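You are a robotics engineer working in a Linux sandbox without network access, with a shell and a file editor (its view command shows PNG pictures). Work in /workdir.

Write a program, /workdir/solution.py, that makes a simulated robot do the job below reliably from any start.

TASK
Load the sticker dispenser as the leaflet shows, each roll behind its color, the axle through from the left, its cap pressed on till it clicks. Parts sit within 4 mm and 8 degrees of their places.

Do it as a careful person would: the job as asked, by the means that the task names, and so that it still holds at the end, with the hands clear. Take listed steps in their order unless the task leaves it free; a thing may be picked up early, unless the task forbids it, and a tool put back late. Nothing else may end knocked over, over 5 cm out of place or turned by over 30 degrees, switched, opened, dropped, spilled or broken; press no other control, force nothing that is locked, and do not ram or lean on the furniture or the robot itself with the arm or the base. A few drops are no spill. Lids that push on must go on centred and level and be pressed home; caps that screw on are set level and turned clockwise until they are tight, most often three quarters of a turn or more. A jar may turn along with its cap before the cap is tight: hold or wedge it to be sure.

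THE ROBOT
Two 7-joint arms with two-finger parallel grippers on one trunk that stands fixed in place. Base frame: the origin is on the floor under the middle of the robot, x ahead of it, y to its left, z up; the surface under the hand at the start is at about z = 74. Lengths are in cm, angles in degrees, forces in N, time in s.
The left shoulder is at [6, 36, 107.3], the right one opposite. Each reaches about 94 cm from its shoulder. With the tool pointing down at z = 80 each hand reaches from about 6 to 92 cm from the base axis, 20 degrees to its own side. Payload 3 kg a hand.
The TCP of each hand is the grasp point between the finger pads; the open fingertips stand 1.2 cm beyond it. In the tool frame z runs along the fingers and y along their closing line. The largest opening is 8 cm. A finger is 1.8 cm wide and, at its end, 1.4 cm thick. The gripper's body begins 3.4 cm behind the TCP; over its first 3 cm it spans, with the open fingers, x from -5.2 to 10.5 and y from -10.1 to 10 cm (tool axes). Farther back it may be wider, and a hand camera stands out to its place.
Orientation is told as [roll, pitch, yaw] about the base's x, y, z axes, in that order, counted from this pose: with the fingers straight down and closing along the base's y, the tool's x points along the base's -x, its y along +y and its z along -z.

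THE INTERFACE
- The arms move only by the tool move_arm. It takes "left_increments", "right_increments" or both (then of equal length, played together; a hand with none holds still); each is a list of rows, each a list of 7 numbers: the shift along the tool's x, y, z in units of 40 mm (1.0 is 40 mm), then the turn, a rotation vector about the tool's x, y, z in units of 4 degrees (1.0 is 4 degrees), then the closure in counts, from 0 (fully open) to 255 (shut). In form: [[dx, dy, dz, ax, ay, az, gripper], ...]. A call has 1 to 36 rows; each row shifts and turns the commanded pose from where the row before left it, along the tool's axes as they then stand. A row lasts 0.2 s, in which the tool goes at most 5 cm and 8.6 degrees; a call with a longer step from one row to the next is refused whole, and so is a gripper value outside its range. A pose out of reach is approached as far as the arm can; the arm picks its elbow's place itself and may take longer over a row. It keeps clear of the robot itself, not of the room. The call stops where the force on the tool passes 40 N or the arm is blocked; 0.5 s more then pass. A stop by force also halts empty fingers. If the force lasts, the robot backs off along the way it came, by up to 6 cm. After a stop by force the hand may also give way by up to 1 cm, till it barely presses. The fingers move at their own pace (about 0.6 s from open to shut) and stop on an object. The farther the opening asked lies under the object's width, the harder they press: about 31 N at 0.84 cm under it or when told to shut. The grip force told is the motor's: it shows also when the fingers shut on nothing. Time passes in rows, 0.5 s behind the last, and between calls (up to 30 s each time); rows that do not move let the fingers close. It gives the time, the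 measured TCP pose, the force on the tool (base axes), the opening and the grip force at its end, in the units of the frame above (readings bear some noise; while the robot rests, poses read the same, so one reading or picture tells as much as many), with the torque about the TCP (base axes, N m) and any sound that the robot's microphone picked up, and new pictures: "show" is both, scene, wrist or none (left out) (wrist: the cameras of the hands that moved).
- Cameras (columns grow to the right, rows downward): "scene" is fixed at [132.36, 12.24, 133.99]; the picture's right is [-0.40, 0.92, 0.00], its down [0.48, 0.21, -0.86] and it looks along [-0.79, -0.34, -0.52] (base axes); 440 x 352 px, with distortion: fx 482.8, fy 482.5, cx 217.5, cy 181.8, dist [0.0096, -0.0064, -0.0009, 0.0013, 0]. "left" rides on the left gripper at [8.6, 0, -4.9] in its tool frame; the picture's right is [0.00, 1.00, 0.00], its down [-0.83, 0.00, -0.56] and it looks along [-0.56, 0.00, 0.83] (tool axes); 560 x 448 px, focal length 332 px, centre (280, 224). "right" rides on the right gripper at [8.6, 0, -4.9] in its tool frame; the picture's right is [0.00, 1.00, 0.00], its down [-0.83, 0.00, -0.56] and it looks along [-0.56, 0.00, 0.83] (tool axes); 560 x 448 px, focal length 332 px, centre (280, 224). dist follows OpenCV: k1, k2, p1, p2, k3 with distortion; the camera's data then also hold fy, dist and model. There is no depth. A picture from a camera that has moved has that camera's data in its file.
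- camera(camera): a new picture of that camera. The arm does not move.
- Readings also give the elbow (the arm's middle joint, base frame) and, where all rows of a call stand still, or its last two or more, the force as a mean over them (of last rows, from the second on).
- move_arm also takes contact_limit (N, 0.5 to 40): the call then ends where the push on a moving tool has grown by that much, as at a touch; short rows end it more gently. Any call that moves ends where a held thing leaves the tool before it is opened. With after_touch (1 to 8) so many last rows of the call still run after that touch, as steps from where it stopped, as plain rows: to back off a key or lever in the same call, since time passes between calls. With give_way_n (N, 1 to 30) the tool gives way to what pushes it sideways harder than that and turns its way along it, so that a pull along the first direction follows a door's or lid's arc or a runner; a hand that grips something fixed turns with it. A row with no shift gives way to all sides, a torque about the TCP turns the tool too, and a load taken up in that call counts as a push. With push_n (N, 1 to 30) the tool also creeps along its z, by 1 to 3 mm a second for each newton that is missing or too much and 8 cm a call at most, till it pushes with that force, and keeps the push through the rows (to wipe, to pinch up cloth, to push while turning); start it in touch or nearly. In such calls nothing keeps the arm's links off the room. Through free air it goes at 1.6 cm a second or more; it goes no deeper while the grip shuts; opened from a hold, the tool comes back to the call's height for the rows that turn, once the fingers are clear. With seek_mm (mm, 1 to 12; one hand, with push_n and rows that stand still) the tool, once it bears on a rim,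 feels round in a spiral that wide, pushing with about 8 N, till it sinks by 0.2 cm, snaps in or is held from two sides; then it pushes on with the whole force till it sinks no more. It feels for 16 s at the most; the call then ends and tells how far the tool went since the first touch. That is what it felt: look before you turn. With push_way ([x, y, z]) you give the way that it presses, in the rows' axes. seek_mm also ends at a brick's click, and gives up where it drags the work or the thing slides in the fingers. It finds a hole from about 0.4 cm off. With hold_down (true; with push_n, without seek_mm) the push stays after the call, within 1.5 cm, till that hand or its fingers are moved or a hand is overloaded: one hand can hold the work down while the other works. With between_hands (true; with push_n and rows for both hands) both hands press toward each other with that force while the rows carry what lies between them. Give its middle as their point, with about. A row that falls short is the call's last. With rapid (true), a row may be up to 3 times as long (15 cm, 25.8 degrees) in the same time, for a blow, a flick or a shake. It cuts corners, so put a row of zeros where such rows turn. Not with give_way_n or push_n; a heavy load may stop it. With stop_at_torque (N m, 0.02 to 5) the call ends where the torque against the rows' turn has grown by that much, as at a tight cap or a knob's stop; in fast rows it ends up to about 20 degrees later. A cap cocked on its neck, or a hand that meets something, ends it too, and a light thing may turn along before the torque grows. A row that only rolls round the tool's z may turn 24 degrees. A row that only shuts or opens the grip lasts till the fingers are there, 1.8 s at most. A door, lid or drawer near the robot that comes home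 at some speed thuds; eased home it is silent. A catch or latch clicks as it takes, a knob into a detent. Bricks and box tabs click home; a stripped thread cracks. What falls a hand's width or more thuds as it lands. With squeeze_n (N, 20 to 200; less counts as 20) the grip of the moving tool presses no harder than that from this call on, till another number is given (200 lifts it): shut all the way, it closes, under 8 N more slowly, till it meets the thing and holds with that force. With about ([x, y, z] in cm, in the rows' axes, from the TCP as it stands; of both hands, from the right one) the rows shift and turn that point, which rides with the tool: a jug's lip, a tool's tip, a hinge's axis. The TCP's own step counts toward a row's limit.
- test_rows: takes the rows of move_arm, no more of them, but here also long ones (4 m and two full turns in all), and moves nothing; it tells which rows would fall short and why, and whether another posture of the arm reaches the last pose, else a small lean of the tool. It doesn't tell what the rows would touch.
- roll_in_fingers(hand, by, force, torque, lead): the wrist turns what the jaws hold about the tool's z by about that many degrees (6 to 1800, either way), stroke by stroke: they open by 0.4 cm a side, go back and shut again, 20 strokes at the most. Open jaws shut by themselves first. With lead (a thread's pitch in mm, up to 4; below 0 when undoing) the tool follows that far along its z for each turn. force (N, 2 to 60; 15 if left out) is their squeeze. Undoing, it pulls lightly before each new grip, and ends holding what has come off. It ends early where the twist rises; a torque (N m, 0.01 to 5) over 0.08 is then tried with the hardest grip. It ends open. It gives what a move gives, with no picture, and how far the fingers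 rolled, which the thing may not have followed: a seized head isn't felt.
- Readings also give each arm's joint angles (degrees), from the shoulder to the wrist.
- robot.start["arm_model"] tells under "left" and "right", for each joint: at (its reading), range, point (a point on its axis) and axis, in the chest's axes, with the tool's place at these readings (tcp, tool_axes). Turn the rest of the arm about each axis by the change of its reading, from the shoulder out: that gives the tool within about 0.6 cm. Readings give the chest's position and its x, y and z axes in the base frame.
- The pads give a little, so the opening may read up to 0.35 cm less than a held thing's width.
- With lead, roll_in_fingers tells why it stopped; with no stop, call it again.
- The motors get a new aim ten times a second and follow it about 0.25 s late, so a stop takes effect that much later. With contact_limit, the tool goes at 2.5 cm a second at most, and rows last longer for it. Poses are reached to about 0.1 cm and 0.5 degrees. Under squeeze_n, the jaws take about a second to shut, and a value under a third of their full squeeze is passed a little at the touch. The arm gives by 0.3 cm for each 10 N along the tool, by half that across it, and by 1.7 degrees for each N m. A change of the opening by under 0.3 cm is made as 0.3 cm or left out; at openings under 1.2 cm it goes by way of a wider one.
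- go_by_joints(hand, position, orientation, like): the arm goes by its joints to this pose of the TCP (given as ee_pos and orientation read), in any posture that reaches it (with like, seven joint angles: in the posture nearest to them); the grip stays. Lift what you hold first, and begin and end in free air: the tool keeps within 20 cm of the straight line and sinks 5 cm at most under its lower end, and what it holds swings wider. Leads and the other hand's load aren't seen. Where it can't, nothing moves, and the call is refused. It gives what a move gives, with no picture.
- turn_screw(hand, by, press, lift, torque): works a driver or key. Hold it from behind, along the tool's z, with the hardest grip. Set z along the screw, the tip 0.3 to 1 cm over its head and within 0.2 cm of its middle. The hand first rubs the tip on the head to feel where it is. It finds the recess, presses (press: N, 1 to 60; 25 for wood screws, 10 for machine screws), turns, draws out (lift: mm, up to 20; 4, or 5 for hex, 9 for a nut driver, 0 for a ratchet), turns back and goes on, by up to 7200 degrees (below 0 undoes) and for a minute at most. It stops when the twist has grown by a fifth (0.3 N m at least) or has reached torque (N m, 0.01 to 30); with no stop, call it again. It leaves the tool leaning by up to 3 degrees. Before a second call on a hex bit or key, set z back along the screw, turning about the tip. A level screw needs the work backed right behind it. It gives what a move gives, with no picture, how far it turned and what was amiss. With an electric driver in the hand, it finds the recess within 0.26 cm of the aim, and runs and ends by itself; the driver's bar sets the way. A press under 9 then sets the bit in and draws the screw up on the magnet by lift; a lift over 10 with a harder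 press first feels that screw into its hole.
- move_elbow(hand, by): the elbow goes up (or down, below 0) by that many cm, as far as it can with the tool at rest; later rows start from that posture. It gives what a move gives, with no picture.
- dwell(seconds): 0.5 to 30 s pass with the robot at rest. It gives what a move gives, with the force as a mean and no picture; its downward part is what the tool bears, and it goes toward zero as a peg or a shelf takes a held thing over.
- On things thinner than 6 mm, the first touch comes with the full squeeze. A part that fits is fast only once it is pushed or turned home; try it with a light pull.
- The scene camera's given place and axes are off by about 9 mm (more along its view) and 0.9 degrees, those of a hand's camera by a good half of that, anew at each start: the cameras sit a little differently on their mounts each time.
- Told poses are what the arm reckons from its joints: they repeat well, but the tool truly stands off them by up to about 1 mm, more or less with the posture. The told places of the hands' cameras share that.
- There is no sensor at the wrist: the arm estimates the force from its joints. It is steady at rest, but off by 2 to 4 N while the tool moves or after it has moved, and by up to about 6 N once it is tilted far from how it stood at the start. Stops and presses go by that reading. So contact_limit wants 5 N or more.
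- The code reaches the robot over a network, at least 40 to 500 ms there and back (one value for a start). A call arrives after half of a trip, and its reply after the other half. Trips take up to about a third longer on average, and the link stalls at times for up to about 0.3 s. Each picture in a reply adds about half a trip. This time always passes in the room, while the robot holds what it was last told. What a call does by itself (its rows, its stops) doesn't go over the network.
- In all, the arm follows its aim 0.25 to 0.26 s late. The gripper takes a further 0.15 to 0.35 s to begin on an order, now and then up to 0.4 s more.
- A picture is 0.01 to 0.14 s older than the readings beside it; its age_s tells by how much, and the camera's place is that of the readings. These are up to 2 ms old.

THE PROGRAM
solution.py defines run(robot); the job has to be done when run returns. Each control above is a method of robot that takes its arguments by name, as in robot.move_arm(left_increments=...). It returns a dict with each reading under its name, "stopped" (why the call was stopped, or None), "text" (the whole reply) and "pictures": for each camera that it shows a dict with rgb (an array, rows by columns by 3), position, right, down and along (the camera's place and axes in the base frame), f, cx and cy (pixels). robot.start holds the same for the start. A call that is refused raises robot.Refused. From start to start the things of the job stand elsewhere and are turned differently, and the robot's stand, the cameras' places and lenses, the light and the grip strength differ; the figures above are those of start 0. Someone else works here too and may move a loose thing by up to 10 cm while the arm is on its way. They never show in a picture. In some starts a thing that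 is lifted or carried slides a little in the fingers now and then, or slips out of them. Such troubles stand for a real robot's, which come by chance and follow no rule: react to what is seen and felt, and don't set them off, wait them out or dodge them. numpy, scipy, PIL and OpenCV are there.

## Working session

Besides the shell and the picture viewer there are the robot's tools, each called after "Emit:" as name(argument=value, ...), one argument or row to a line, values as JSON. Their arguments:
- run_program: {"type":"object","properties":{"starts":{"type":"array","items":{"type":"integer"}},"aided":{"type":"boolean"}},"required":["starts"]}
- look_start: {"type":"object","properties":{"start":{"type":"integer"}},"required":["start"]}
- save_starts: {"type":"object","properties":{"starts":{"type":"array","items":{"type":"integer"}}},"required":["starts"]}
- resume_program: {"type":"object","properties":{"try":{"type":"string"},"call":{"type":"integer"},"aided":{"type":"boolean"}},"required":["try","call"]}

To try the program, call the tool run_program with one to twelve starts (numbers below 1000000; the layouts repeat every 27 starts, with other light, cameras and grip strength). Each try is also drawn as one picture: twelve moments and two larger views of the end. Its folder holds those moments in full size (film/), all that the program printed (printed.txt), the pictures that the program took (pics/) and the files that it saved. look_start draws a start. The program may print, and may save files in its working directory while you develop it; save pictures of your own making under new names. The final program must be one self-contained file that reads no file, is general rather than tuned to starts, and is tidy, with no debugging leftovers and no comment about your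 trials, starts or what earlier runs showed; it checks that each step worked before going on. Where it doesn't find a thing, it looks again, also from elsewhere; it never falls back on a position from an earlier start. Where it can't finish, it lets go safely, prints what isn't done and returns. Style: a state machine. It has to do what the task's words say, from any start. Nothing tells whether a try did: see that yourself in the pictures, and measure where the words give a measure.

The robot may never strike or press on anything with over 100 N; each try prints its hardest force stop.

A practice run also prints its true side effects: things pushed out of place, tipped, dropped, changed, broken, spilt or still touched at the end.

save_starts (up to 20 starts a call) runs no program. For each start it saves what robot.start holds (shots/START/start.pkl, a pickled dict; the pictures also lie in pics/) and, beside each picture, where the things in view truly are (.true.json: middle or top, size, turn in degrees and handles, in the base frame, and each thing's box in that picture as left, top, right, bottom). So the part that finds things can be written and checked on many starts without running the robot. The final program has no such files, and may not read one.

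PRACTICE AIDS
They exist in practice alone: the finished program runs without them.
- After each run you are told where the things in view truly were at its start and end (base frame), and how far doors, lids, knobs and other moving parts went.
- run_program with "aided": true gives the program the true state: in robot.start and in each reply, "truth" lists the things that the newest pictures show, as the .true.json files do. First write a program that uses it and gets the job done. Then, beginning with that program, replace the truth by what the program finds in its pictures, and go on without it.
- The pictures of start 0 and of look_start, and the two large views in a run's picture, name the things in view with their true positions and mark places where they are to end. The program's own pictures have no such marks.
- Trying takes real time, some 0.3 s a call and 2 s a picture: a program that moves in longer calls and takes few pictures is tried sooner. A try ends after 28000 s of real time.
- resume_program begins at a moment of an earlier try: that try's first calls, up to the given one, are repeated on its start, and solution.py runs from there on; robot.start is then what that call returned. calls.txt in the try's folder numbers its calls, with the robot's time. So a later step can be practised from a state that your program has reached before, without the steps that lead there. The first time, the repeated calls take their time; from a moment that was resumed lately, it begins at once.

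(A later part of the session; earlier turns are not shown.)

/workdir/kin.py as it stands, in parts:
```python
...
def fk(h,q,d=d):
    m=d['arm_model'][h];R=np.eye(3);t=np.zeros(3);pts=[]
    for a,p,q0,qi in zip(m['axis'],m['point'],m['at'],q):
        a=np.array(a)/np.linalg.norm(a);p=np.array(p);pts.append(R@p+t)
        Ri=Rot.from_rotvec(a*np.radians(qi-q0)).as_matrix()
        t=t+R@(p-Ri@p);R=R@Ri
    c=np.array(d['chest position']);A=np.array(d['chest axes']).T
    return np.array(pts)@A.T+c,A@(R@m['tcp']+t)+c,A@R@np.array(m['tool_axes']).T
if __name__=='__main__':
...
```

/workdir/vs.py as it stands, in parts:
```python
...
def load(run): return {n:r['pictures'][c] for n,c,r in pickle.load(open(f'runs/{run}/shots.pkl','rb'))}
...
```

View /workdir/v/lay.png

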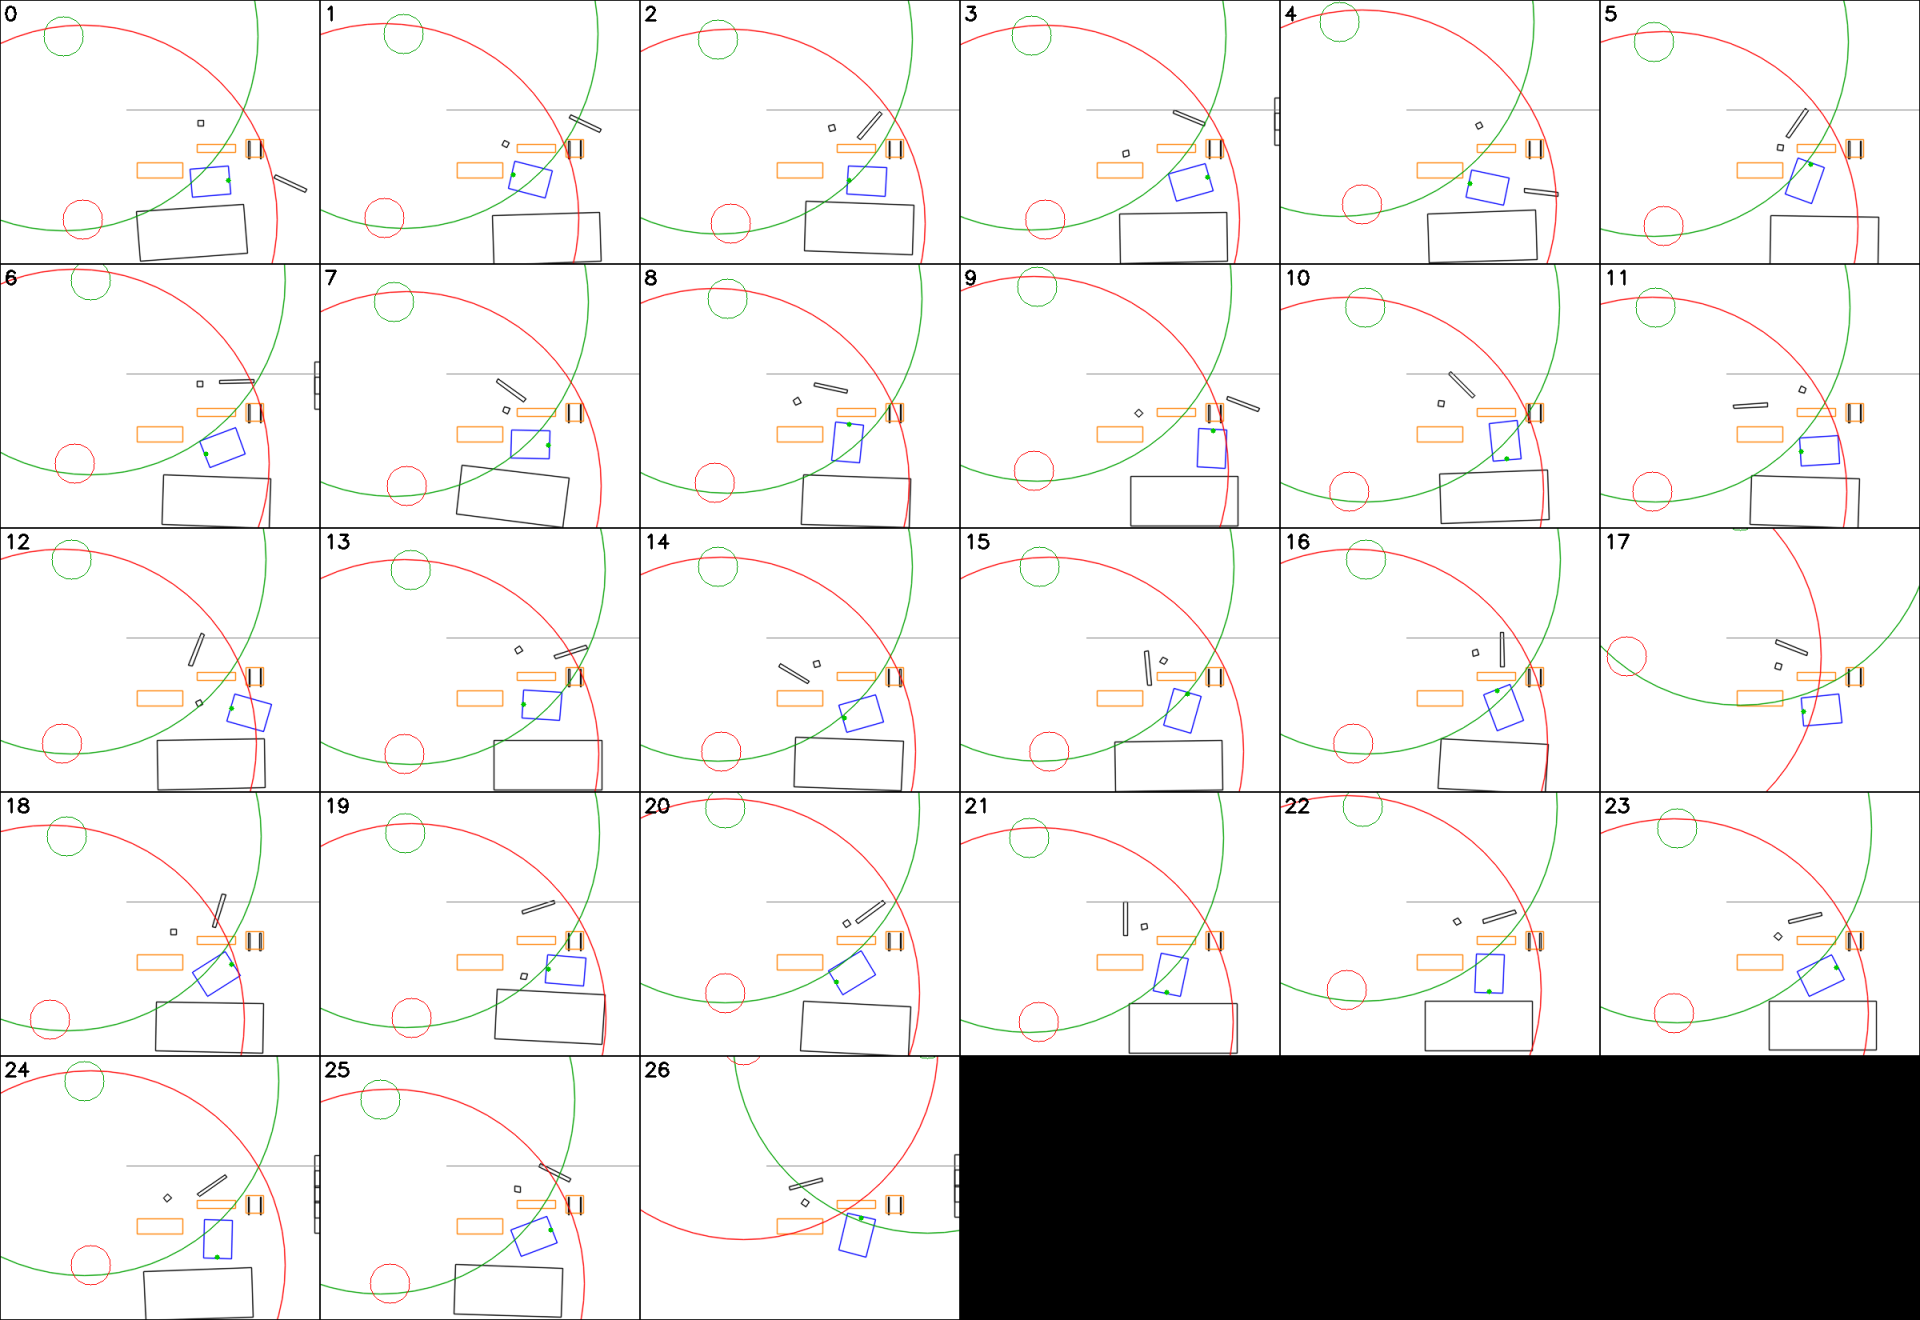

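```bash
cd /workdir; cat src/e4.py; cat runs/006_start0/printed.txt | tail -22 | cut -c1-210; cat > src/a_geom.py <<'E'
import itertools

import cv2
import numpy as np
from scipy import ndimage
from scipy.spatial.transform import Rotation

# Lengths are in cm, angles in degrees. A pose is a 4 x 4 matrix; most helpers take stacks of them.

X, Y, Z = AXES = np.eye(3)


def unit(v):
    return v / (np.linalg.norm(v, axis=-1, keepdims=True) + 1e-12)


def shift(x=0.0, y=0.0, z=0.0):
    offset = np.stack(np.broadcast_arrays(x, y, z), -1)
    pose = np.tile(np.eye(4), offset.shape[:-1] + (1, 1))
    pose[..., :3, 3] = offset
    return pose


def turn(axis, angle):
    angle = np.radians(np.asarray(angle, float))[..., None, None]
    cross = np.zeros((4, 4))
    cross[:3, :3] = np.cross(AXES, axis)
    return np.eye(4) + np.sin(angle) * cross + (1 - np.cos(angle)) * (cross @ cross)


def twist(offset, rotvec):
    pose = shift(*offset)
    pose[:3, :3] = Rotation.from_rotvec(rotvec).as_matrix()
    return pose


def inverse(pose):
    return np.linalg.inv(pose)


def carry(pose, points):
    return points @ np.swapaxes(pose[..., :3, :3], -1, -2) + pose[..., None, :3, 3]


def where(pose):
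    return pose[..., :3, 3]


def rotvec(pose):
    return Rotation.from_matrix(pose[..., :3, :3]).as_rotvec()


def heading(pose):
    return np.degrees(np.arctan2(pose[..., 1, 0], pose[..., 0, 0]))


def apart(a, b):
    """Distance and angle between two poses."""
    return np.linalg.norm(where(a) - where(b)), np.degrees(np.linalg.norm(rotvec(inverse(a) @ b)))


def between(a, b, count):
    """Poses along the straight way from a (left out) to b."""
    spin = rotvec(inverse(a) @ b)
    return np.array([shift(*(where(b) - where(a)) * t) @ a @ twist(0 * X, spin * t)
                     for t in np.arange(1, count + 1) / count])


FINGERS_DOWN = turn(Y, 180)


class Kinematics:
    """One arm's joints, from the model that the robot gives."""

    def __init__(self, start, side):
        model = start["arm_model"][side]
        self.chest = shift(*start["chest position"])
        self.chest[:3, :3] = np.transpose(start["chest axes"])
        self.axes = unit(np.array(model["axis"]))
        self.points = np.array(model["point"])
        self.at = np.array(model["at"])
        self.low, self.high = np.transpose(model["range"])
        self.tool = shift(*model["tcp"])
        self.tool[:3, :3] = Rotation.from_matrix(np.transpose(model["tool_axes"])).as_matrix()
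        self.shoulder = carry(self.chest, self.points[:1])[0]

    def forward(self, joints):
        """The tool's pose, and a point on and the direction of each joint's axis."""
        link, points, axes = np.tile(self.chest, joints.shape[:-1] + (1, 1)), [], []
        for j, (axis, point) in enumerate(zip(self.axes, self.points)):
            points.append(link[..., :3, :3] @ point + where(link))
            axes.append(link[..., :3, :3] @ axis)
            step = turn(axis, joints[..., j] - self.at[j])
            step[..., :3, 3] = point - step[..., :3, :3] @ point
            link = link @ step
        return link @ self.tool, np.stack(points, -2), np.stack(axes, -2)

    def step(self, joints, goal, free=np.ones(7)):
        """The least change of the free joints that brings the tool toward goal, and the miss before it."""
        tool, points, axes = self.forward(joints)
        swing = 0.5 * np.cross(tool[..., :3, :3], goal[..., :3, :3], axis=-2).sum(-1)
        miss = np.concatenate([(where(goal) - where(tool)) / 30, swing], -1)
        slope = np.concatenate([np.cross(axes, where(tool)[..., None, :] - points) / 30, axes], -1) * free[:, None]
        normal = np.swapaxes(slope, -1, -2) @ slope + 1e-4 * np.eye(6)
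        change = np.degrees(slope @ np.linalg.solve(normal, miss[..., None]))[..., 0]
        change /= np.maximum(1, abs(change).max(-1, keepdims=True) / 25)
        return joints + change, 30 * np.linalg.norm(miss, axis=-1)

    def solve(self, goals):
        """Joints that reach the goals with the elbow straight above the arm; NaN where there are none."""
        reach = where(goals) - 20 * goals[..., :3, 2] - self.shoulder
        stretch = np.clip((np.linalg.norm(reach, axis=-1) - 40) / 40, 0, 1)
        joints = np.array([0, 0, 0, 140, 0, 45, -45]) + stretch[..., None] * [0, 50, 0, -70, 0, 10, 0]
        joints[..., 0] = np.degrees(np.arctan2(reach[..., 1], reach[..., 0])) * np.sign(self.axes[0, 2])
        tool, _, axes = self.forward(joints)
        local = inverse(tool) @ goals
        roll = np.degrees(np.arctan2(local[..., 1, 0] - local[..., 0, 1], local[..., 0, 0] + local[..., 1, 1]))
        joints[..., 6] += roll * np.sign((axes[..., 6, :] * tool[..., :3, 2]).sum(-1))
        for _ in range(12):
            joints, miss = self.step(joints, goals, np.arange(7) != 2)
        middle = (self.low[6] + self.high[6]) / 2
        joints[..., 6] = (joints[..., 6] - middle + 180) % 360 - 180 + middle
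        return np.where(miss[..., None] < 0.05, joints, np.nan)

    def follow(self, joints, poses):
        """The joints through which the arm passes when its tool is led through poses."""
        path = []
        for goal in poses:
            for _ in range(4):
                joints, miss = self.step(joints, goal)
            path.append(np.where(miss[..., None] < 0.1, joints, np.nan))
        return np.array(path)
E
cat > t1.py <<'E'
import sys,pickle,time;sys.path.insert(0,'src')
from a_geom import *
np.set_printoptions(suppress=True,precision=1,linewidth=200)
d=pickle.load(open('shots/0/start.pkl','rb'))
K={h:Kinematics(d,h) for h in ('left','right')}
def D(p,yaw,tilt=0,roll=0): return shift(*p)@turn(Z,yaw)@turn(X,roll)@turn(Y,tilt)@FINGERS_DOWN
def show(n,h,T): print(n,h,K[h].solve(T))
print(turn(Z,90)[:3,:3]@X)
show('start','right',D((45.34,-31.7,108),0))
for y in (-5.7,): 
  for t in (0,-15,-25,-35): show(f'plate {t}','right',D((77.9,-16,80.8),y,t))
for y in (90,-90):
  for t in (0,-15,-25,-35): show(f'slot {y} {t}','right',D((43,-6,81.4),y,t))
for y in (-5.7,174.3):
  show('green','left',D((32,-19.5,78.4),y));show('green','right',D((32,-19.5,78.4),y))
  for r in (0,-10,-15,10,15): show(f'axle {y} {r}','left',D((67.6,-14.4,76.25),y,0,r))
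for y in (90,-90): show('axle in','left',D((43,1,78.4),y));show('axle pre','left',D((43,16,78.4),y))
for y in range(-180,180,45): show(f'cap pick {y}','right',D((55.7,-3.2,75.4),y,-25))
show('cap press','right',D((43,-13.5,78.4),-90,65))
show('cap press1','right',D((43,-13.5,78.4),90,-40))
for t in (-20,-30,-40): show('bar','right',D((88,-30.3,75.3),-31,t))
G=np.array([D((40+i%30,-20+i//100,80),i,20) for i in range(3000)]);t=time.time();q=K['left'].solve(G);print(time.time()-t,np.isnan(q[:,0]).mean())
E
python t1.py
```

```text
def tr(r,n):
    return [(t['centre'],t['yaw'],t['tilt']) for t in r['truth'] if n in t['name']]
def run(robot):
    x=X(robot)
    h='right'
    x.go('left',[55,18,101],down(-90,-50))
    x.go(h,[55,-10,95],down(90,0));x.snap('left','h0')
    x.go(h,[55,-3,94],down(90,0));x.snap('left','h0b')
    x.go(h,[55,-10,95],down(90,0))
    x.go(h,[55,-10,95],down(0,0));x.snap('left','h1')
    x.go(h,[55,-10,87],down(0,0));x.snap('left','h1b')
    x.go(h,[55,-10,95],down(-90,0));x.snap('left','h2')
    x.go(h,[55,0,96],down(-90,0));x.snap('left','h2b')
    x.go(h,[55,-10,95],down(-90,0))
    x.go(h,[55,-10,95],down(0,0))
    x.go('left',[45,35,110],down(0,0))
    o=np.array([57.03,-26.4,74]);RF=RZ(179.5)
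    Rg=down(89.5,0)
    c=o+RF@[0,1.4,0]
    x.go(h,c+[0,0,12],Rg,g=72)
    x.go(h,c+[0,0,6],Rg,step=2)
    x.go(h,c+[0,0,3.0],Rg,step=1,contact_limit=8)
    x.grip(h,255);x.snap(h,'held')
    print(robot.dwell(seconds=1)[h+'_mean force'])
    x.go(h,c+[0,0,7.9],Rg,step=1)
    print(tr(x.snap(h,'lift'),'frame'));x.snap('scene','lifts')
    print(robot.dwell(seconds=1)[h+'_mean force'])
    x.go(h,c+[0,0,12],Rg,step=2)
    x.go(h,[43,-8,86],Rg,step=2)
    x.go(h,[43,-6,86],down(180,0),step=2)
    x.snap(h,'moved');x.snap('scene','moveds')
    print(robot.dwell(seconds=1)[h+'_mean force'])
    x.go(h,[43,-6,78],step=2)
    x.go(h,[43,-6,76.8],step=1,contact_limit=8)
    print(robot.dwell(seconds=1)[h+'_mean force'])
    x.grip(h,72)
    x.go(h,[43,-6,90],step=2)
    print(tr(x.snap(h,'end'),'frame'))
right t 19.0 p [ 5.499e+01 -4.000e-02  9.608e+01] err [-0.01 -0.04  0.08] 0.14 F [-0.8, 1.4, -0.7] M [-0.17, -0.02, -0.02] gap 8.01 0.0 J [62.2, 19.2, -27.5, 112.5, 11.2, 50.9, 119.0] None
right t 20.4 p [54.93 -9.99 95.02] err [-0.07  0.01  0.02] 0.17 F [1.5, 2.2, -0.7] M [-0.13, 0.1, -0.07] gap 8.01 0.1 J [57.9, 11.5, -30.4, 124.9, 8.2, 45.3, 112.1] None
right t 23.7 p [ 54.98 -10.03  95.08] err [-0.02 -0.03  0.08] 0.1 F [1.2, 1.8, 0.8] M [-0.2, 0.09, -0.11] gap 8.01 0.1 J [47.2, 10.6, -19.5, 124.8, 4.9, 45.3, 24.4] None
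left t 27.3 p [ 45.01  35.12 109.93] err [ 0.01  0.12 -0.07] 0.28 F [-1.4, 0.5, 1.0] M [-0.24, -0.16, -0.04] gap 8.01 0.0 J [-22.8, -31.4, 21.4, 143.1, 12.1, 66.9, -9.2] None
right t 30.6 p [ 57.01 -27.92  86.06] err [-0.01 -0.12  0.06] 0.36 F [-0.3, 1.0, 2.3] M [0.01, 0.02, 0.07] gap 5.7 0.0 J [24.7, 15.8, -15.0, 134.2, 8.2, 30.8, -86.7] None
right t 31.8 p [ 56.98 -27.9   80.08] err [-0.04 -0.1   0.08] 0.14 F [-0.5, 0.3, 1.9] M [0.08, -0.03, -0.18] gap 5.7 0.1 J [22.1, 24.3, -11.6, 133.1, 12.2, 23.5, -89.3] None
right t 33.7 p [ 56.99 -27.88  77.12] err [-0.03 -0.08  0.12] 0.14 F [-0.2, 0.7, 1.6] M [0.05, 0.1, -0.17] gap 5.7 0.1 J [22.1, 28.9, -11.0, 131.8, 15.8, 20.4, -92.0] None
right grip 255 5.04 31.2 F [-0.2, 0.7, 1.5]
[-0.07, 1.17, 1.61]
right t 39.3 p [ 56.97 -27.85  81.97] err [-0.05 -0.05  0.07] 0.24 F [-1.2, 1.1, -13.2] M [-0.24, -0.18, -0.08] gap 5.04 31.2 J [24.5, 21.6, -14.1, 133.6, 11.4, 25.9, -88.5] None
[([57.0, -26.4, 81.9], 179.0, 0)]
[-1.06, 1.08, -13.17]
right t 42.6 p [ 57.02 -27.89  86.12] err [ 0.   -0.09  0.12] 0.24 F [-1.7, 0.5, -12.2] M [-0.13, -0.23, -0.29] gap 5.04 31.0 J [25.5, 15.7, -15.7, 134.1, 7.9, 31.0, -86.0] None
right t 45.9 p [42.99 -8.14 86.05] err [-0.01 -0.14  0.05] 0.22 F [0.0, 0.4, -12.6] M [-0.18, -0.03, -0.28] gap 5.04 31.1 J [42.7, 8.6, -5.4, 144.6, 1.8, 27.0, -53.8] None
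right t 49.2 p [43.02 -6.12 86.08] err [ 0.02 -0.12  0.08] 0.46 F [-1.5, 0.8, -12.9] M [-0.03, -0.4, -0.05] gap 5.04 31.1 J [36.0, 10.0, 2.7, 142.3, -0.6, 27.6, -140.4] None
[-1.28, 0.62, -12.43]
right t 52.7 p [43.   -6.12 78.16] err [ 0.   -0.12  0.16] 0.22 F [0.1, 1.6, -11.9] M [-0.08, -0.1, -0.04] gap 5.04 31.0 J [36.1, 22.7, 2.3, 140.6, -2.8, 16.5, -139.1] None
right t 54.2 p [43.02 -6.16 77.07] err [ 0.02 -0.16  0.27] 0.14 F [-0.3, 1.9, -13.3] M [-0.11, -0.16, 0.0] gap 5.04 31.1 J [36.1, 24.5, 2.2, 140.1, -3.1, 15.4, -138.9] stopped in row 2 (right hand): the force o
[-0.5, 1.62, -11.86]
right grip 72 5.73 0.0 F [-1.5, 1.7, 2.0]
right t 59.1 p [42.91 -5.9  90.02] err [-0.09  0.1   0.02] 0.1 F [0.6, -0.2, 0.4] M [0.13, 0.09, -0.12] gap 5.73 0.1 J [33.4, 4.5, 5.7, 142.0, -0.6, 33.5, -140.3] None
[([41.4, -6.3, 77.0], -90.0, 0)]
[0. 1. 0.]
start right [  6.2 -27.1   0.  144.7  -0.   62.4   6.2]
plate 0 right [15.5 54.8  0.  73.4 -0.  51.8 21.2]
plate -15 right [ 15.9  49.2   0.   88.6 -11.4  28.7  31. ]
plate -25 right [ 14.5  48.1   0.   93.9 -30.8  16.6  48.2]
plate -35 right [ 12.3  48.7   0.   93.1 -66.1  11.2  80.5]
slot 90 0 right [ 39.   17.5   0.  141.5  -0.   21.  -51. ]
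slot 90 -15 right [ 42.1  17.4   0.  142.8  49.7  14.6 -95.7]
slot 90 -25 right [  40.8   17.7    0.   141.    77.1   19.1 -122.7]
slot 90 -35 right [  37.    17.7    0.   140.7   92.4   27.3 -140.1]
slot -90 0 right [ 39.   17.5   0.  141.5  -0.   21.  129. ]
slot -90 -15 right [  41.2   20.     0.   134.   -18.6   37.5 -212.8]
slot -90 -25 right [  43.8   23.1    0.   128.1  -23.7   49.2 -207.3]
slot -90 -35 right [  46.5   27.2    0.   121.9  -26.9   60.8 -203.9]
green left [ 64.9  36.8   0.  112.   -0.   31.2  59.2]
green right [ 32.3   8.7   0.  170.1  -0.1   1.2  38.1]
axle -5.7 0 left [39.3 77.4  0.  38.3 -0.  64.3 33.6]
axle -5.7 -10 left [37.8 69.7  0.  54.2 10.9 51.2 25.7]
axle -5.7 -15 left [37.3 67.9  0.  58.5 17.5 47.  20.3]
axle -5.7 10 left [nan nan nan nan nan nan nan]
axle -5.7 15 left [nan nan nan nan nan nan nan]
green left [  64.9   36.8    0.   112.    -0.    31.2 -120.8]
green right [  32.4    8.7    0.   170.1   -0.1    1.2 -141.8]
axle 174.3 0 left [  39.3   77.3    0.    38.4   -0.    64.3 -146.4]
axle 174.3 -10 left [nan nan nan nan nan nan nan]
axle 174.3 -15 left [nan nan nan nan nan nan nan]
axle 174.3 10 left [  37.9   69.7    0.    54.3   10.9   51.2 -154.3]
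axle 174.3 15 left [  37.3   67.8    0.    58.6   17.5   47.  -159.7]
axle in left [ 43.4  25.6   0.  134.1  -0.   20.3 133.4]
axle pre left [ 28.4  17.4   0.  150.7  -0.   11.8 118.4]
axle in left [ 43.4  25.6   0.  134.1  -0.   20.3 -46.6]
axle pre left [ 28.4  17.4   0.  150.7  -0.   11.8 -61.6]
cap pick -180 right [  30.2   47.2    0.    94.6   14.1   60.9 -159.2]
cap pick -135 right [  34.6   48.7    0.    91.4   -4.8   64.7 -187.3]
cap pick -90 right [  37.9   44.6    0.   100.5  -24.5   53.5 -214.1]
cap pick -45 right [ 36.4  39.6   0.  112.8 -48.8  33.7 124.1]
cap pick 0 right [ 29.4  38.8   0.  116.8 -79.4  12.2 106.2]
cap pick 45 right [ 41.4  40.7   0.  114.4  92.4   1.5 -95.7]
cap pick 90 right [  33.3   38.4    0.   116.2   63.3   23.3 -115.3]
cap pick 135 right [  28.8   41.9    0.   106.8   35.4   44.5 -134.6]
cap press right [ 11.8  27.4   0.  143.3  97.4  63.4  10.2]
cap press1 right [  24.7   19.9    0.   144.6   95.3   35.9 -155.5]
bar right [  5.3  71.8   0.   55.3 -19.1  38.2  49.9]
bar right [  4.9  69.1   0.   62.6 -37.9  28.5  66.4]
bar right [  4.4  68.5   0.   64.7 -61.7  25.   87.9]
0.22191715240478516 0.05466666666666667
```

```bash
cd /workdir; cat > src/xl2.py <<'E'
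import pickle
np.set_printoptions(suppress=True,precision=2,linewidth=220)
def D(p,yaw,tilt=0,roll=0): return shift(*p)@turn(Z,yaw)@turn(X,roll)@turn(Y,tilt)@FINGERS_DOWN
class Rig:
    def __init__(s,robot,model):
        s.r=robot;s.last=robot.dwell(seconds=.5);s.K={h:Kinematics(model,h) for h in ('left','right')};s.shots=[]
        s.g={h:255 if s.last[h+'_grip_force']>10 else int(round(255*(1-min(8,s.last[h+'_finger_gap'])/8))) for h in s.K};s.cmd={h:s.pose(h) for h in s.K}
    def pose(s,h):
        T=shift(*s.last[h+'_ee_pos']);T[:3,:3]=Rotation.from_euler('xyz',s.last[h+'_orientation'],degrees=True).as_matrix()@FINGERS_DOWN[:3,:3];return T
    def say(s,tag,h,T):
        l=s.last;P=s.pose(h)
        print(tag,h[0],l['time_s'],where(P),'e',where(P)-where(T),'%.1f'%apart(P,T)[1],'F',l[h+'_wrist_force'],'M',l[h+'_moment'],'gap',l[h+'_finger_gap'],l[h+'_grip_force'],'J',[round(v) for v in l[h+'_joint angles']],(l['stopped'] or '')[:90],{k:v for k,v in l.items() if 'sound' in k or 'hear' in k})
    def jump(s,h,T):
        q=s.K[h].solve(T)
        s.last=s.r.go_by_joints(hand=h,position=where(T).tolist(),orientation=Rotation.from_matrix((T@FINGERS_DOWN)[:3,:3]).as_euler('xyz',degrees=True).tolist(),like=q.tolist())
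        s.cmd[h]=T;s.say('jump',h,T);print('   dq',np.array(s.last[h+'_joint angles'])-q)
    def rows(s,h,T,step):
        d,a=apart(s.cmd[h],T);n=max(1,int(np.ceil(max(d/step,a/7))));P=[s.cmd[h],*between(s.cmd[h],T,n)]
        return [[*(where(inverse(a)@b)/4).tolist(),*(np.degrees(rotvec(inverse(a)@b))/4).tolist(),s.g[h]] for a,b in zip(P,P[1:])]
    def go(s,h,T,step=2,**k):
        s.last=s.r.move_arm(**{h+'_increments':s.rows(h,T,step)},**k)
        s.cmd[h]=s.pose(h) if s.last['stopped'] else T;s.say('go',h,T)
    def grip(s,h,gap,**k):
        s.g[h]=int(round(255*(1-gap/8)));s.last=s.r.move_arm(**{h+'_increments':[[0,0,0,0,0,0,s.g[h]]]},**k);s.say('grip',h,s.cmd[h])
    def snap(s,c,name,what=None):
        r=s.r.camera(camera=c);s.shots.append((name,c,{**s.last,**r}));pickle.dump(s.shots,open('shots.pkl','wb'))
        if what is not None: print('   ',[(t['name'][:14],t['centre'],t['yaw'],t['tilt']) for t in r['truth'] if what in t['name']])
        return r
def up(z): return shift(0,0,z)
E
python - <<'E'
import pickle
d=pickle.load(open('/workdir/shots/0/start.pkl','rb'))
open('/workdir/src/m0.py','w').write('M0='+repr({k:d[k] for k in ('arm_model','chest position','chest axes')})+'\n')
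E
cat > src/e6.py <<'E'
def run(robot):
    x=Rig(robot,M0);h='right'
    F=shift(41.42,-6.25,74)@turn(Z,-90.3)
    x.jump(h,D((55,-10,97),90));print(x.last['text'])
    x.grip(h,8)
    for k,(c,sx) in enumerate([((73.37,-15.58),2.02),((77.86,-16.05),-2.02)]):
        G=D((*c,80.8),174.3,20)
        x.jump(h,up(7)@G);x.snap(h,f'pl{k}pre')
        x.go(h,G,1.5);x.grip(h,0);x.go(h,up(9)@G);x.snap(h,f'pl{k}up','plate')
        P=F@D((sx,1.4,7.4),180,20)
        x.jump(h,up(9)@P);x.go(h,up(3)@P);x.snap(h,f'pl{k}over','plate')
        x.go(h,up(-.1)@P,1,contact_limit=8);x.grip(h,8);x.go(h,up(8)@P);x.snap(h,f'pl{k}end','plate')
    x.jump(h,D((55,-28,130),0))
    h='left'
    x.jump(h,D((40,0,100),-5.7))
    for k,(c,sx) in enumerate([((32.0,-19.5),-4.05),((43.98,-20.7),0),((38,-20.1),4.05)]):
        G=D((*c,77.7+.7),-5.7)
        x.jump(h,up(11)@G);x.grip(h,7.2);x.snap(h,f'r{k}pre')
        x.go(h,G,1.5);x.grip(h,0);x.go(h,up(11)@G);x.snap(h,f'r{k}up','roll')
        P=F@D((sx,1.4,5.35),0)
        x.jump(h,up(9)@P);x.snap(h,f'r{k}over');x.go(h,up(2)@P);x.go(h,P,1,contact_limit=8)
        x.grip(h,6.6);x.go(h,up(10)@P);x.snap(h,f'r{k}end','roll')
    x.snap('scene','s','')
E
cat src/a_geom.py src/xl2.py src/m0.py src/e6.py > solution.py
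```

```text
(no output)
```

Emit:
resume_program(
  try="006_start0",
  call=39,
  aided=true,
)

```text
start 0: the program ran to its end; ended at 164 s after 74 calls; force stops 0; side effects: none; picture: runs/008_start0/film.png
truly, at the start (base frame, cm): dispenser frame middle [57.0, -26.4, 77.0], turned 179.0 degrees; green sticker roll middle [32.0, -19.5, 77.7], turned -41.0 degrees; yellow sticker roll middle [44.0, -20.7, 77.7], turned -41.0 degrees; red sticker roll middle [38.0, -20.1, 77.7], turned -40.0 degrees; spacer plate middle [77.9, -16.1, 78.3], turned 174.0 degrees; spacer plate middle [73.4, -15.6, 78.3], turned 174.0 degrees; dispenser axle middle [60.7, -13.7, 76.3], turned -96.0 degrees; guide bar middle [88.0, -30.3, 74.7], turned 149.0 degrees; axle cap middle [55.7, -3.2, 75.0], turned 83.0 degrees; leaflet middle [47.8, -45.4, 87.3], turned 178.0 degrees
truly, at the end (base frame, cm): dispenser frame middle [41.4, -6.3, 77.0], turned -90.0 degrees; green sticker roll middle [42.9, -2.2, 78.3], turned 0.0 degrees; yellow sticker roll middle [42.9, -6.3, 78.4], turned 180.0 degrees; red sticker roll middle [42.8, -10.4, 78.4], turned 180.0 degrees; spacer plate middle [42.9, -4.3, 78.9], turned 90.0 degrees; spacer plate middle [42.8, -8.3, 78.9], turned 90.0 degrees; dispenser axle middle [60.7, -13.7, 76.3], turned -96.0 degrees; guide bar middle [88.0, -30.3, 74.7], turned 149.0 degrees; axle cap middle [55.7, -3.2, 75.0], turned 83.0 degrees; leaflet middle [47.8, -45.4, 87.3], turned 178.0 degrees
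r', [42.9, -6.3, 78.4], 180.0, 90), ('red sticker ro', [38.0, -20.1, 77.7], -40.0, 90)]
jump l 147.2 [ 38.02 -20.1   89.41] e [0.02 0.   0.01] 0.1 F [-0.1, 1.1, -0.4] M [-0.2, 0.16, -0.04] gap 6.54 0.0 J [61, 29, 0, 105, 0, 46, 55]  {}
   dq [ 0.31 -0.07 -0.3   0.07  0.01 -0.09  0.12]
grip l 148.4 [ 38.02 -20.09  89.39] e [ 0.02  0.01 -0.01] 0.1 F [0.0, 1.2, -0.4] M [-0.2, 0.17, -0.04] gap 7.26 0.0 J [61, 29, 0, 105, 0, 46, 55]  {}
go l 150.9 [ 37.99 -20.11  78.32] e [-0.01 -0.01 -0.08] 0.1 F [-1.2, 0.2, 0.1] M [-0.41, -0.05, 0.13] gap 7.26 0.0 J [60, 41, 0, 104, 0, 35, 55]  {}
grip l 152.6 [ 37.99 -20.09  78.33] e [-0.01  0.01 -0.07] 0.1 F [-0.8, 0.7, 0.8] M [-0.41, -0.05, 0.11] gap 5.55 31.0 J [60, 41, 0, 104, 0, 35, 55]  {}
go l 154.4 [ 37.95 -20.1   89.32] e [-0.05  0.   -0.08] 0.1 F [-0.7, -0.5, -0.7] M [-0.25, 0.07, -0.23] gap 5.55 30.7 J [60, 29, 0, 105, 0, 46, 55]  {}
    [('green sticker ', [42.9, -2.2, 78.3], 0.0, 90), ('yellow sticker', [42.9, -6.3, 78.4], 180.0, 90), ('red sticker ro', [38.0, -20.1, 88.7], -53.0, 90)]
jump l 157.7 [ 42.82 -10.28  88.33] e [ 0.02  0.03 -0.02] 0.2 F [-0.1, 0.0, -0.2] M [-0.09, 0.11, -0.04] gap 5.55 31.1 J [49, 22, 3, 118, -2, 39, -38]  {}
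   dq [-2.62 -0.03  2.6   0.01 -1.49 -0.08  1.19]
go l 159.4 [ 42.81 -10.29  81.28] e [ 0.01  0.02 -0.07] 0.3 F [-0.2, 0.0, -0.8] M [-0.3, -0.01, 0.05] gap 5.55 30.7 J [49, 31, 3, 118, -2, 32, -37]  {}
go l 160.8 [ 42.87 -10.29  79.39] e [0.07 0.02 0.04] 0.3 F [-0.9, 0.4, -0.9] M [-0.2, -0.05, 0.04] gap 5.55 30.7 J [50, 33, 1, 117, -1, 30, -38]  {}
grip l 161.9 [ 42.86 -10.32  79.39] e [ 0.06 -0.01  0.04] 0.2 F [-1.8, 0.6, -2.3] M [-0.31, -0.15, 0.01] gap 6.54 0.0 J [50, 33, 1, 117, -1, 30, -38]  {}
go l 163.5 [ 42.75 -10.29  89.37] e [-0.05  0.02  0.02] 0.2 F [0.2, 0.8, -0.6] M [-0.36, 0.01, -0.24] gap 6.54 0.0 J [49, 21, 3, 118, -1, 41, -38]  {}
    [('green sticker ', [42.9, -2.2, 78.3], 0.0, 90), ('yellow sticker', [42.9, -6.3, 78.4], 180.0, 90), ('red sticker ro', [42.8, -10.4, 78.4], 180.0, 90)]
    [('dispenser fram', [41.4, -6.3, 77.0], -90.0, 0), ('green sticker ', [42.9, -2.2, 78.3], 0.0, 90), ('yellow sticker', [42.9, -6.3, 78.4], 180.0, 90), ('red sticker ro', [42.8, -10.4, 78.4], 180.0, 90), ('spacer plate', [42.9, -4.3, 78.9], 90.0, 0), ('spacer plate', [42.8, -8.3, 78.9], 90.0, 0), ('dispenser axle', [60.7, -13.7, 76.3], -96.0, 90), ('guide bar', [88.0, -30.3, 74.7], 149.0, 0), ('axle cap', [55.7, -3.2, 75.0], 83.0, 0), ('leaflet', [47.8, -45.4, 87.3], 178.0, 0)]
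```

```bash
cd /workdir; head -40 runs/008_start0/printed.txt | cut -c1-200; tail -3 runs/008_start0/calls.txt | cut -c1-200; cat > src/e7.py <<'E'
def run(robot):
    x=Rig(robot,M0);h='left'
    F=shift(41.42,-6.28,74)@turn(Z,-90.2)
    A=shift(60.7,-13.7,76.25)@turn(Z,-5.7)
    G=A@D((7.0,0,0),180,0,12)
    x.jump(h,up(12)@G);x.grip(h,4.5);x.snap(h,'apre')
    x.go(h,up(3)@G);x.go(h,G,1,contact_limit=8);x.grip(h,0);x.snap(h,'agrip','axle')
    x.go(h,up(11)@G);x.snap(h,'aup','axle')
    P=F@D((-7.25,1.4,4.4),0,0,12)
    back=lambda d:F@shift(-d)@inverse(F)@P
    x.jump(h,up(8)@back(16));x.go(h,back(15));x.snap(h,'a15','axle')
    C=F@shift(-8,1.4,4.4)
    x.jump('right',D((36,-9,92),100,-10));x.snap('right','a15r','axle')
    x.jump('right',D((36,-18,96),70,-10));x.snap('right','a15r2','axle')
    for d in (13,11,9,7,5,3,1,0,-.3):
        x.go(h,back(d),1,contact_limit=12)
        if x.last['stopped']: break
    x.snap('right','ain','')
    x.snap(h,'ainl')
E
cat src/a_geom.py src/xl2.py src/m0.py src/e7.py > solution.py
```

```text
jump r 63.1 [ 55.06 -10.03  97.01] e [ 0.06 -0.03  0.01] 0.2 F [-0.4, 2.7, 0.5] M [-0.23, -0.11, -0.3] gap 5.73 0.0 J [31, 8, -3, 124, 1, 48, -62]  {}
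   dq [ 2.87  0.04 -3.   -0.16  0.71  0.33 -0.45]
time_s: 63.1
left_ee_pos: [45.0, 35.07, 109.96]
left_orientation: [-0.2, 0.0, -0.3]
left_wrist_force: [-0.5, 1.7, 0.1]
left_moment: [-0.44, 0.01, -0.06]
left_finger_gap: 8.01
left_grip_force: 0.0
left_joint angles: [-22.7, -31.4, 21.3, 143.1, 12.1, 66.9, -9.3]
left_elbow: [-2.0, 29.41, 138.28]
right_ee_pos: [55.06, -10.03, 97.01]
right_orientation: [0.2, 0.0, 90.0]
right_wrist_force: [-0.4, 2.7, 0.5]
right_moment: [-0.23, -0.11, -0.3]
right_finger_gap: 5.73
right_grip_force: 0.0
right_joint angles: [30.8, 8.3, -3.0, 123.8, 0.7, 48.1, -62.5]
right_elbow: [17.19, -29.82, 137.4]
chest position: [-0.02, -0.0, 107.31]
chest axes: [[1.0, 0.0, 0.0], [0.0, 1.0, 0.0], [0.0, 0.0, 1.0]]
grip r 64.2 [ 55.05 -10.02  97.  ] e [ 0.05 -0.02  0.  ] 0.2 F [-0.5, 2.7, 0.6] M [-0.23, -0.13, -0.29] gap 8.01 0.0 J [31, 8, -3, 124, 1, 48, -63]  {}
jump r 66.8 [ 73.36 -15.6   87.76] e [-0.01 -0.02 -0.04] 0.3 F [-2.1, 0.9, 2.3] M [-0.02, -0.02, -0.27] gap 8.01 0.0 J [15, 34, 2, 105, -22, 23, -139]  {}
   dq [-1.55  0.01  1.5   0.08 -2.05 -0.01  1.18]
go r 68.7 [ 73.41 -15.56  80.83] e [0.04 0.02 0.03] 0.2 F [-1.8, 0.6, 2.0] M [0.15, -0.04, -0.07] gap 8.01 0.1 J [17, 43, -1, 103, -24, 17, -136]  {}
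grip r 70.4 [ 73.4  -15.55  80.79] e [ 0.03  0.03 -0.01] 0.3 F [-1.5, 0.6, 1.9] M [0.16, -0.01, -0.08] gap 6.99 30.9 J [17, 43, -1, 103, -24, 17, -136]  {}
go r 72.2 [ 73.35 -15.63  89.81] e [-0.02 -0.05  0.01] 0.3 F [-0.9, 1.5, -1.2] M [0.04, 0.02, -0.26] gap 6.99 31.1 J [14, 32, 4, 105, -22, 25, -139]  {}
    [('spacer plate', [77.9, -16.1, 78.3], 174.0, 0), ('spacer plate', [73.4, -15.7, 87.3], 174.0, 0)]
jump r 75.8 [42.78 -8.26 90.37] e [-0.03  0.02 -0.03] 0.2 F [1.0, -1.4, -0.8] M [0.31, 0.05, -0.24] gap 6.99 31.0 J [42, 7, 0, 135, -19, 53, -35]  {}
   dq [ 0.57 -0.1  -0.5   0.18 -0.16 -0.09  0.2 ]
go r 77.1 [42.79 -8.29 84.43] e [-0.02 -0.01  0.03] 0.3 F [-0.8, -0.1, 0.3] M [0.1, -0.04, -0.18] gap 6.99 31.1 J [42, 15, -1, 135, -21, 45, -32]  {}
    [('spacer plate', [77.9, -16.1, 78.3], 174.0, 0), ('spacer plate', [42.8, -8.4, 81.9], 90.0, 0)]
go r 79.2 [42.82 -8.21 81.4 ] e [0.01 0.07 0.1 ] 0.1 F [-0.9, -0.5, 3.0] M [0.23, -0.08, -0.14] gap 6.99 31.1 J [42, 20, -1, 134, -23, 42, -30]  {}
grip r 80.3 [42.82 -8.32 81.29] e [ 0.01 -0.04 -0.01] 0.1 F [-1.1, 0.8, 1.9] M [0.11, -0.09, -0.16] gap 8.01 0.0 J [42, 20, -1, 134, -23, 41, -30]  {}
go r 81.9 [42.85 -8.3  89.42] e [ 0.04 -0.02  0.02] 0.1 F [-3.2, -0.4, 0.8] M [0.1, -0.42, -0.07] gap 8.01 0.0 J [41, 9, 1, 135, -19, 52, -34]  {}
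    [('spacer plate', [77.9, -16.1, 78.3], 174.0, 0), ('spacer plate', [42.8, -8.3, 78.9], 90.0, 0)]
jump r 85.6 [ 77.89 -16.09  87.81] e [ 0.03 -0.04  0.01] 0.1 F [-0.8, 2.9, 0.3] M [-0.1, 0.02, -0.34] gap 8.01 0.1 J [16, 40, 0, 94, -15, 27, -146]  {}
   dq [ 0.44  0.02 -0.5   0.04  0.69 -0.16 -0.37]
go r 87.5 [ 77.86 -16.04  80.84] e [0.   0.01 0.04] 0.2 F [-1.7, 1.8, 1.4] M [-0.01, -0.2, -0.22] gap 8.01 0.1 J [17, 48, -1, 92, -17, 22, -143]  {}
grip r 89.3 [ 77.86 -16.05  80.82] e [0.   0.   0.02] 0.2 F [-1.2, 1.4, 1.1] M [0.05, -0.17, -0.22] gap 6.99 31.2 J [17, 48, -1, 92, -17, 22, -143]  {}
111 163.5 s move_arm
112 163.7 s camera
113 163.9 s camera
```

Emit:
resume_program(
  try="008_start0",
  call=113,
  aided=true,
)

```text
start 0: the program ran to its end; ended at 201 s after 28 calls; force stops 0; side effects: sticker plate is still touched; sticker axle is still touched; picture: runs/009_start0/film.png
truly, at the start (base frame, cm): dispenser frame middle [57.0, -26.4, 77.0], turned 179.0 degrees; green sticker roll middle [32.0, -19.5, 77.7], turned -41.0 degrees; yellow sticker roll middle [44.0, -20.7, 77.7], turned -41.0 degrees; red sticker roll middle [38.0, -20.1, 77.7], turned -40.0 degrees; spacer plate middle [77.9, -16.1, 78.3], turned 174.0 degrees; spacer plate middle [73.4, -15.6, 78.3], turned 174.0 degrees; dispenser axle middle [60.7, -13.7, 76.3], turned -96.0 degrees; guide bar middle [88.0, -30.3, 74.7], turned 149.0 degrees; axle cap middle [55.7, -3.2, 75.0], turned 83.0 degrees; leaflet middle [47.8, -45.4, 87.3], turned 178.0 degrees
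truly, at the end (base frame, cm): dispenser frame middle [41.5, -6.3, 77.0], turned -90.0 degrees; green sticker roll middle [42.9, -2.2, 78.3], turned 0.0 degrees; yellow sticker roll middle [42.9, -6.3, 78.4], turned 180.0 degrees; red sticker roll middle [42.8, -10.4, 78.4], turned 180.0 degrees; spacer plate middle [42.9, -4.4, 78.9], turned 90.0 degrees; spacer plate middle [42.8, -8.3, 78.9], turned 90.0 degrees; dispenser axle middle [42.9, -6.1, 78.4], turned 0.0 degrees; guide bar middle [88.0, -30.3, 74.7], turned 149.0 degrees; axle cap middle [55.7, -3.2, 75.0], turned 83.0 degrees; leaflet middle [47.8, -45.4, 87.3], turned 178.0 degrees
e', [43.0, 9.0, 78.4], 0.0, 90), ('axle cap', [55.7, -3.2, 75.0], 83.0, 0)]
jump r 186.1 [35.95 -9.04 91.98] e [-0.05 -0.04 -0.02] 0.3 F [-1.1, 1.6, 1.8] M [-0.08, -0.09, -0.25] gap 8.01 0.0 J [41, -11, 0, 158, 18, 28, -75]  {}
   dq [-0.2  -0.21  0.3   0.32  0.21 -0.31 -0.  ]
    [('dispenser axle', [43.0, 9.0, 78.4], 1.0, 90), ('axle cap', [55.7, -3.2, 75.0], 83.0, 0)]
jump r 187.7 [ 35.95 -18.01  96.04] e [-0.05 -0.01  0.04] 0.4 F [0.5, 3.1, 0.8] M [-0.4, 0.16, -0.18] gap 8.01 0.0 J [30, -28, 0, 168, 12, 34, -50]  {}
   dq [-0.05 -0.18  0.1   0.14  0.22 -0.06  0.15]
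    [('dispenser axle', [43.0, 9.0, 78.4], 0.0, 90), ('axle cap', [55.7, -3.2, 75.0], 83.0, 0)]
go l 189.4 [42.87 13.95 78.42] e [-0.02 -0.01  0.02] 0.2 F [-0.3, 0.0, -1.1] M [-0.17, 0.07, -0.04] gap 2.1 30.9 J [39, 20, -15, 150, -53, 0, -11]  {}
go l 190.8 [42.9  11.94 78.38] e [ 0.02 -0.03 -0.02] 0.2 F [-2.4, 0.3, -2.8] M [-0.15, -0.07, 0.02] gap 2.1 30.9 J [39, 20, -12, 148, -51, 2, -11]  {}
go l 192.3 [42.89  9.95 78.35] e [ 0.01 -0.02 -0.05] 0.2 F [-1.2, -0.6, -1.0] M [-0.02, -0.03, -0.06] gap 2.1 30.2 J [39, 21, -10, 146, -49, 4, -11]  {}
go l 193.8 [42.87  7.97 78.4 ] e [0. 0. 0.] 0.2 F [-1.0, 1.1, -0.3] M [-0.2, 0.01, -0.02] gap 2.1 31.6 J [40, 22, -7, 144, -47, 6, -11]  {}
go l 195.2 [42.92  5.91 78.37] e [ 0.06 -0.06 -0.03] 0.2 F [-0.9, 0.8, 0.5] M [-0.31, 0.22, -0.06] gap 2.1 30.8 J [40, 23, -5, 142, -45, 7, -11]  {}
go l 196.6 [42.9   3.94 78.35] e [ 0.04 -0.03 -0.05] 0.2 F [-1.7, 2.5, -0.5] M [-0.2, 0.07, -0.01] gap 2.1 31.5 J [40, 24, -3, 140, -43, 9, -10]  {}
go l 198.1 [42.88  1.96 78.36] e [ 0.03 -0.01 -0.04] 0.2 F [-1.4, 1.2, -1.5] M [-0.41, 0.04, -0.1] gap 2.1 31.1 J [41, 25, -2, 138, -41, 11, -10]  {}
go l 199.2 [42.89  0.9  78.4 ] e [ 0.04 -0.07  0.  ] 0.2 F [-1.0, 0.5, -0.7] M [-0.12, 0.27, -0.28] gap 2.1 30.6 J [41, 26, -1, 136, -40, 12, -10]  {}
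go l 200.0 [42.89  0.89 78.31] e [ 0.05  0.22 -0.09] 0.3 F [-1.8, 6.3, -1.4] M [-0.19, 0.13, -0.28] gap 2.1 30.8 J [41, 26, -1, 136, -40, 12, -10]  {}
    [('dispenser fram', [41.5, -6.3, 77.0], -90.0, 0), ('green sticker ', [42.9, -2.2, 78.3], 0.0, 90), ('yellow sticker', [42.9, -6.3, 78.4], 180.0, 90), ('red sticker ro', [42.8, -10.4, 78.4], 180.0, 90), ('spacer plate', [42.9, -4.4, 78.9], 90.0, 2), ('spacer plate', [42.8, -8.3, 78.9], 90.0, 0), ('dispenser axle', [42.9, -6.1, 78.4], 0.0, 90), ('guide bar', [88.0, -30.3, 74.7], 149.0, 0), ('axle cap', [55.7, -3.2, 75.0], 83.0, 0), ('leaflet', [47.8, -45.4, 87.3], 178.0, 0)]
```

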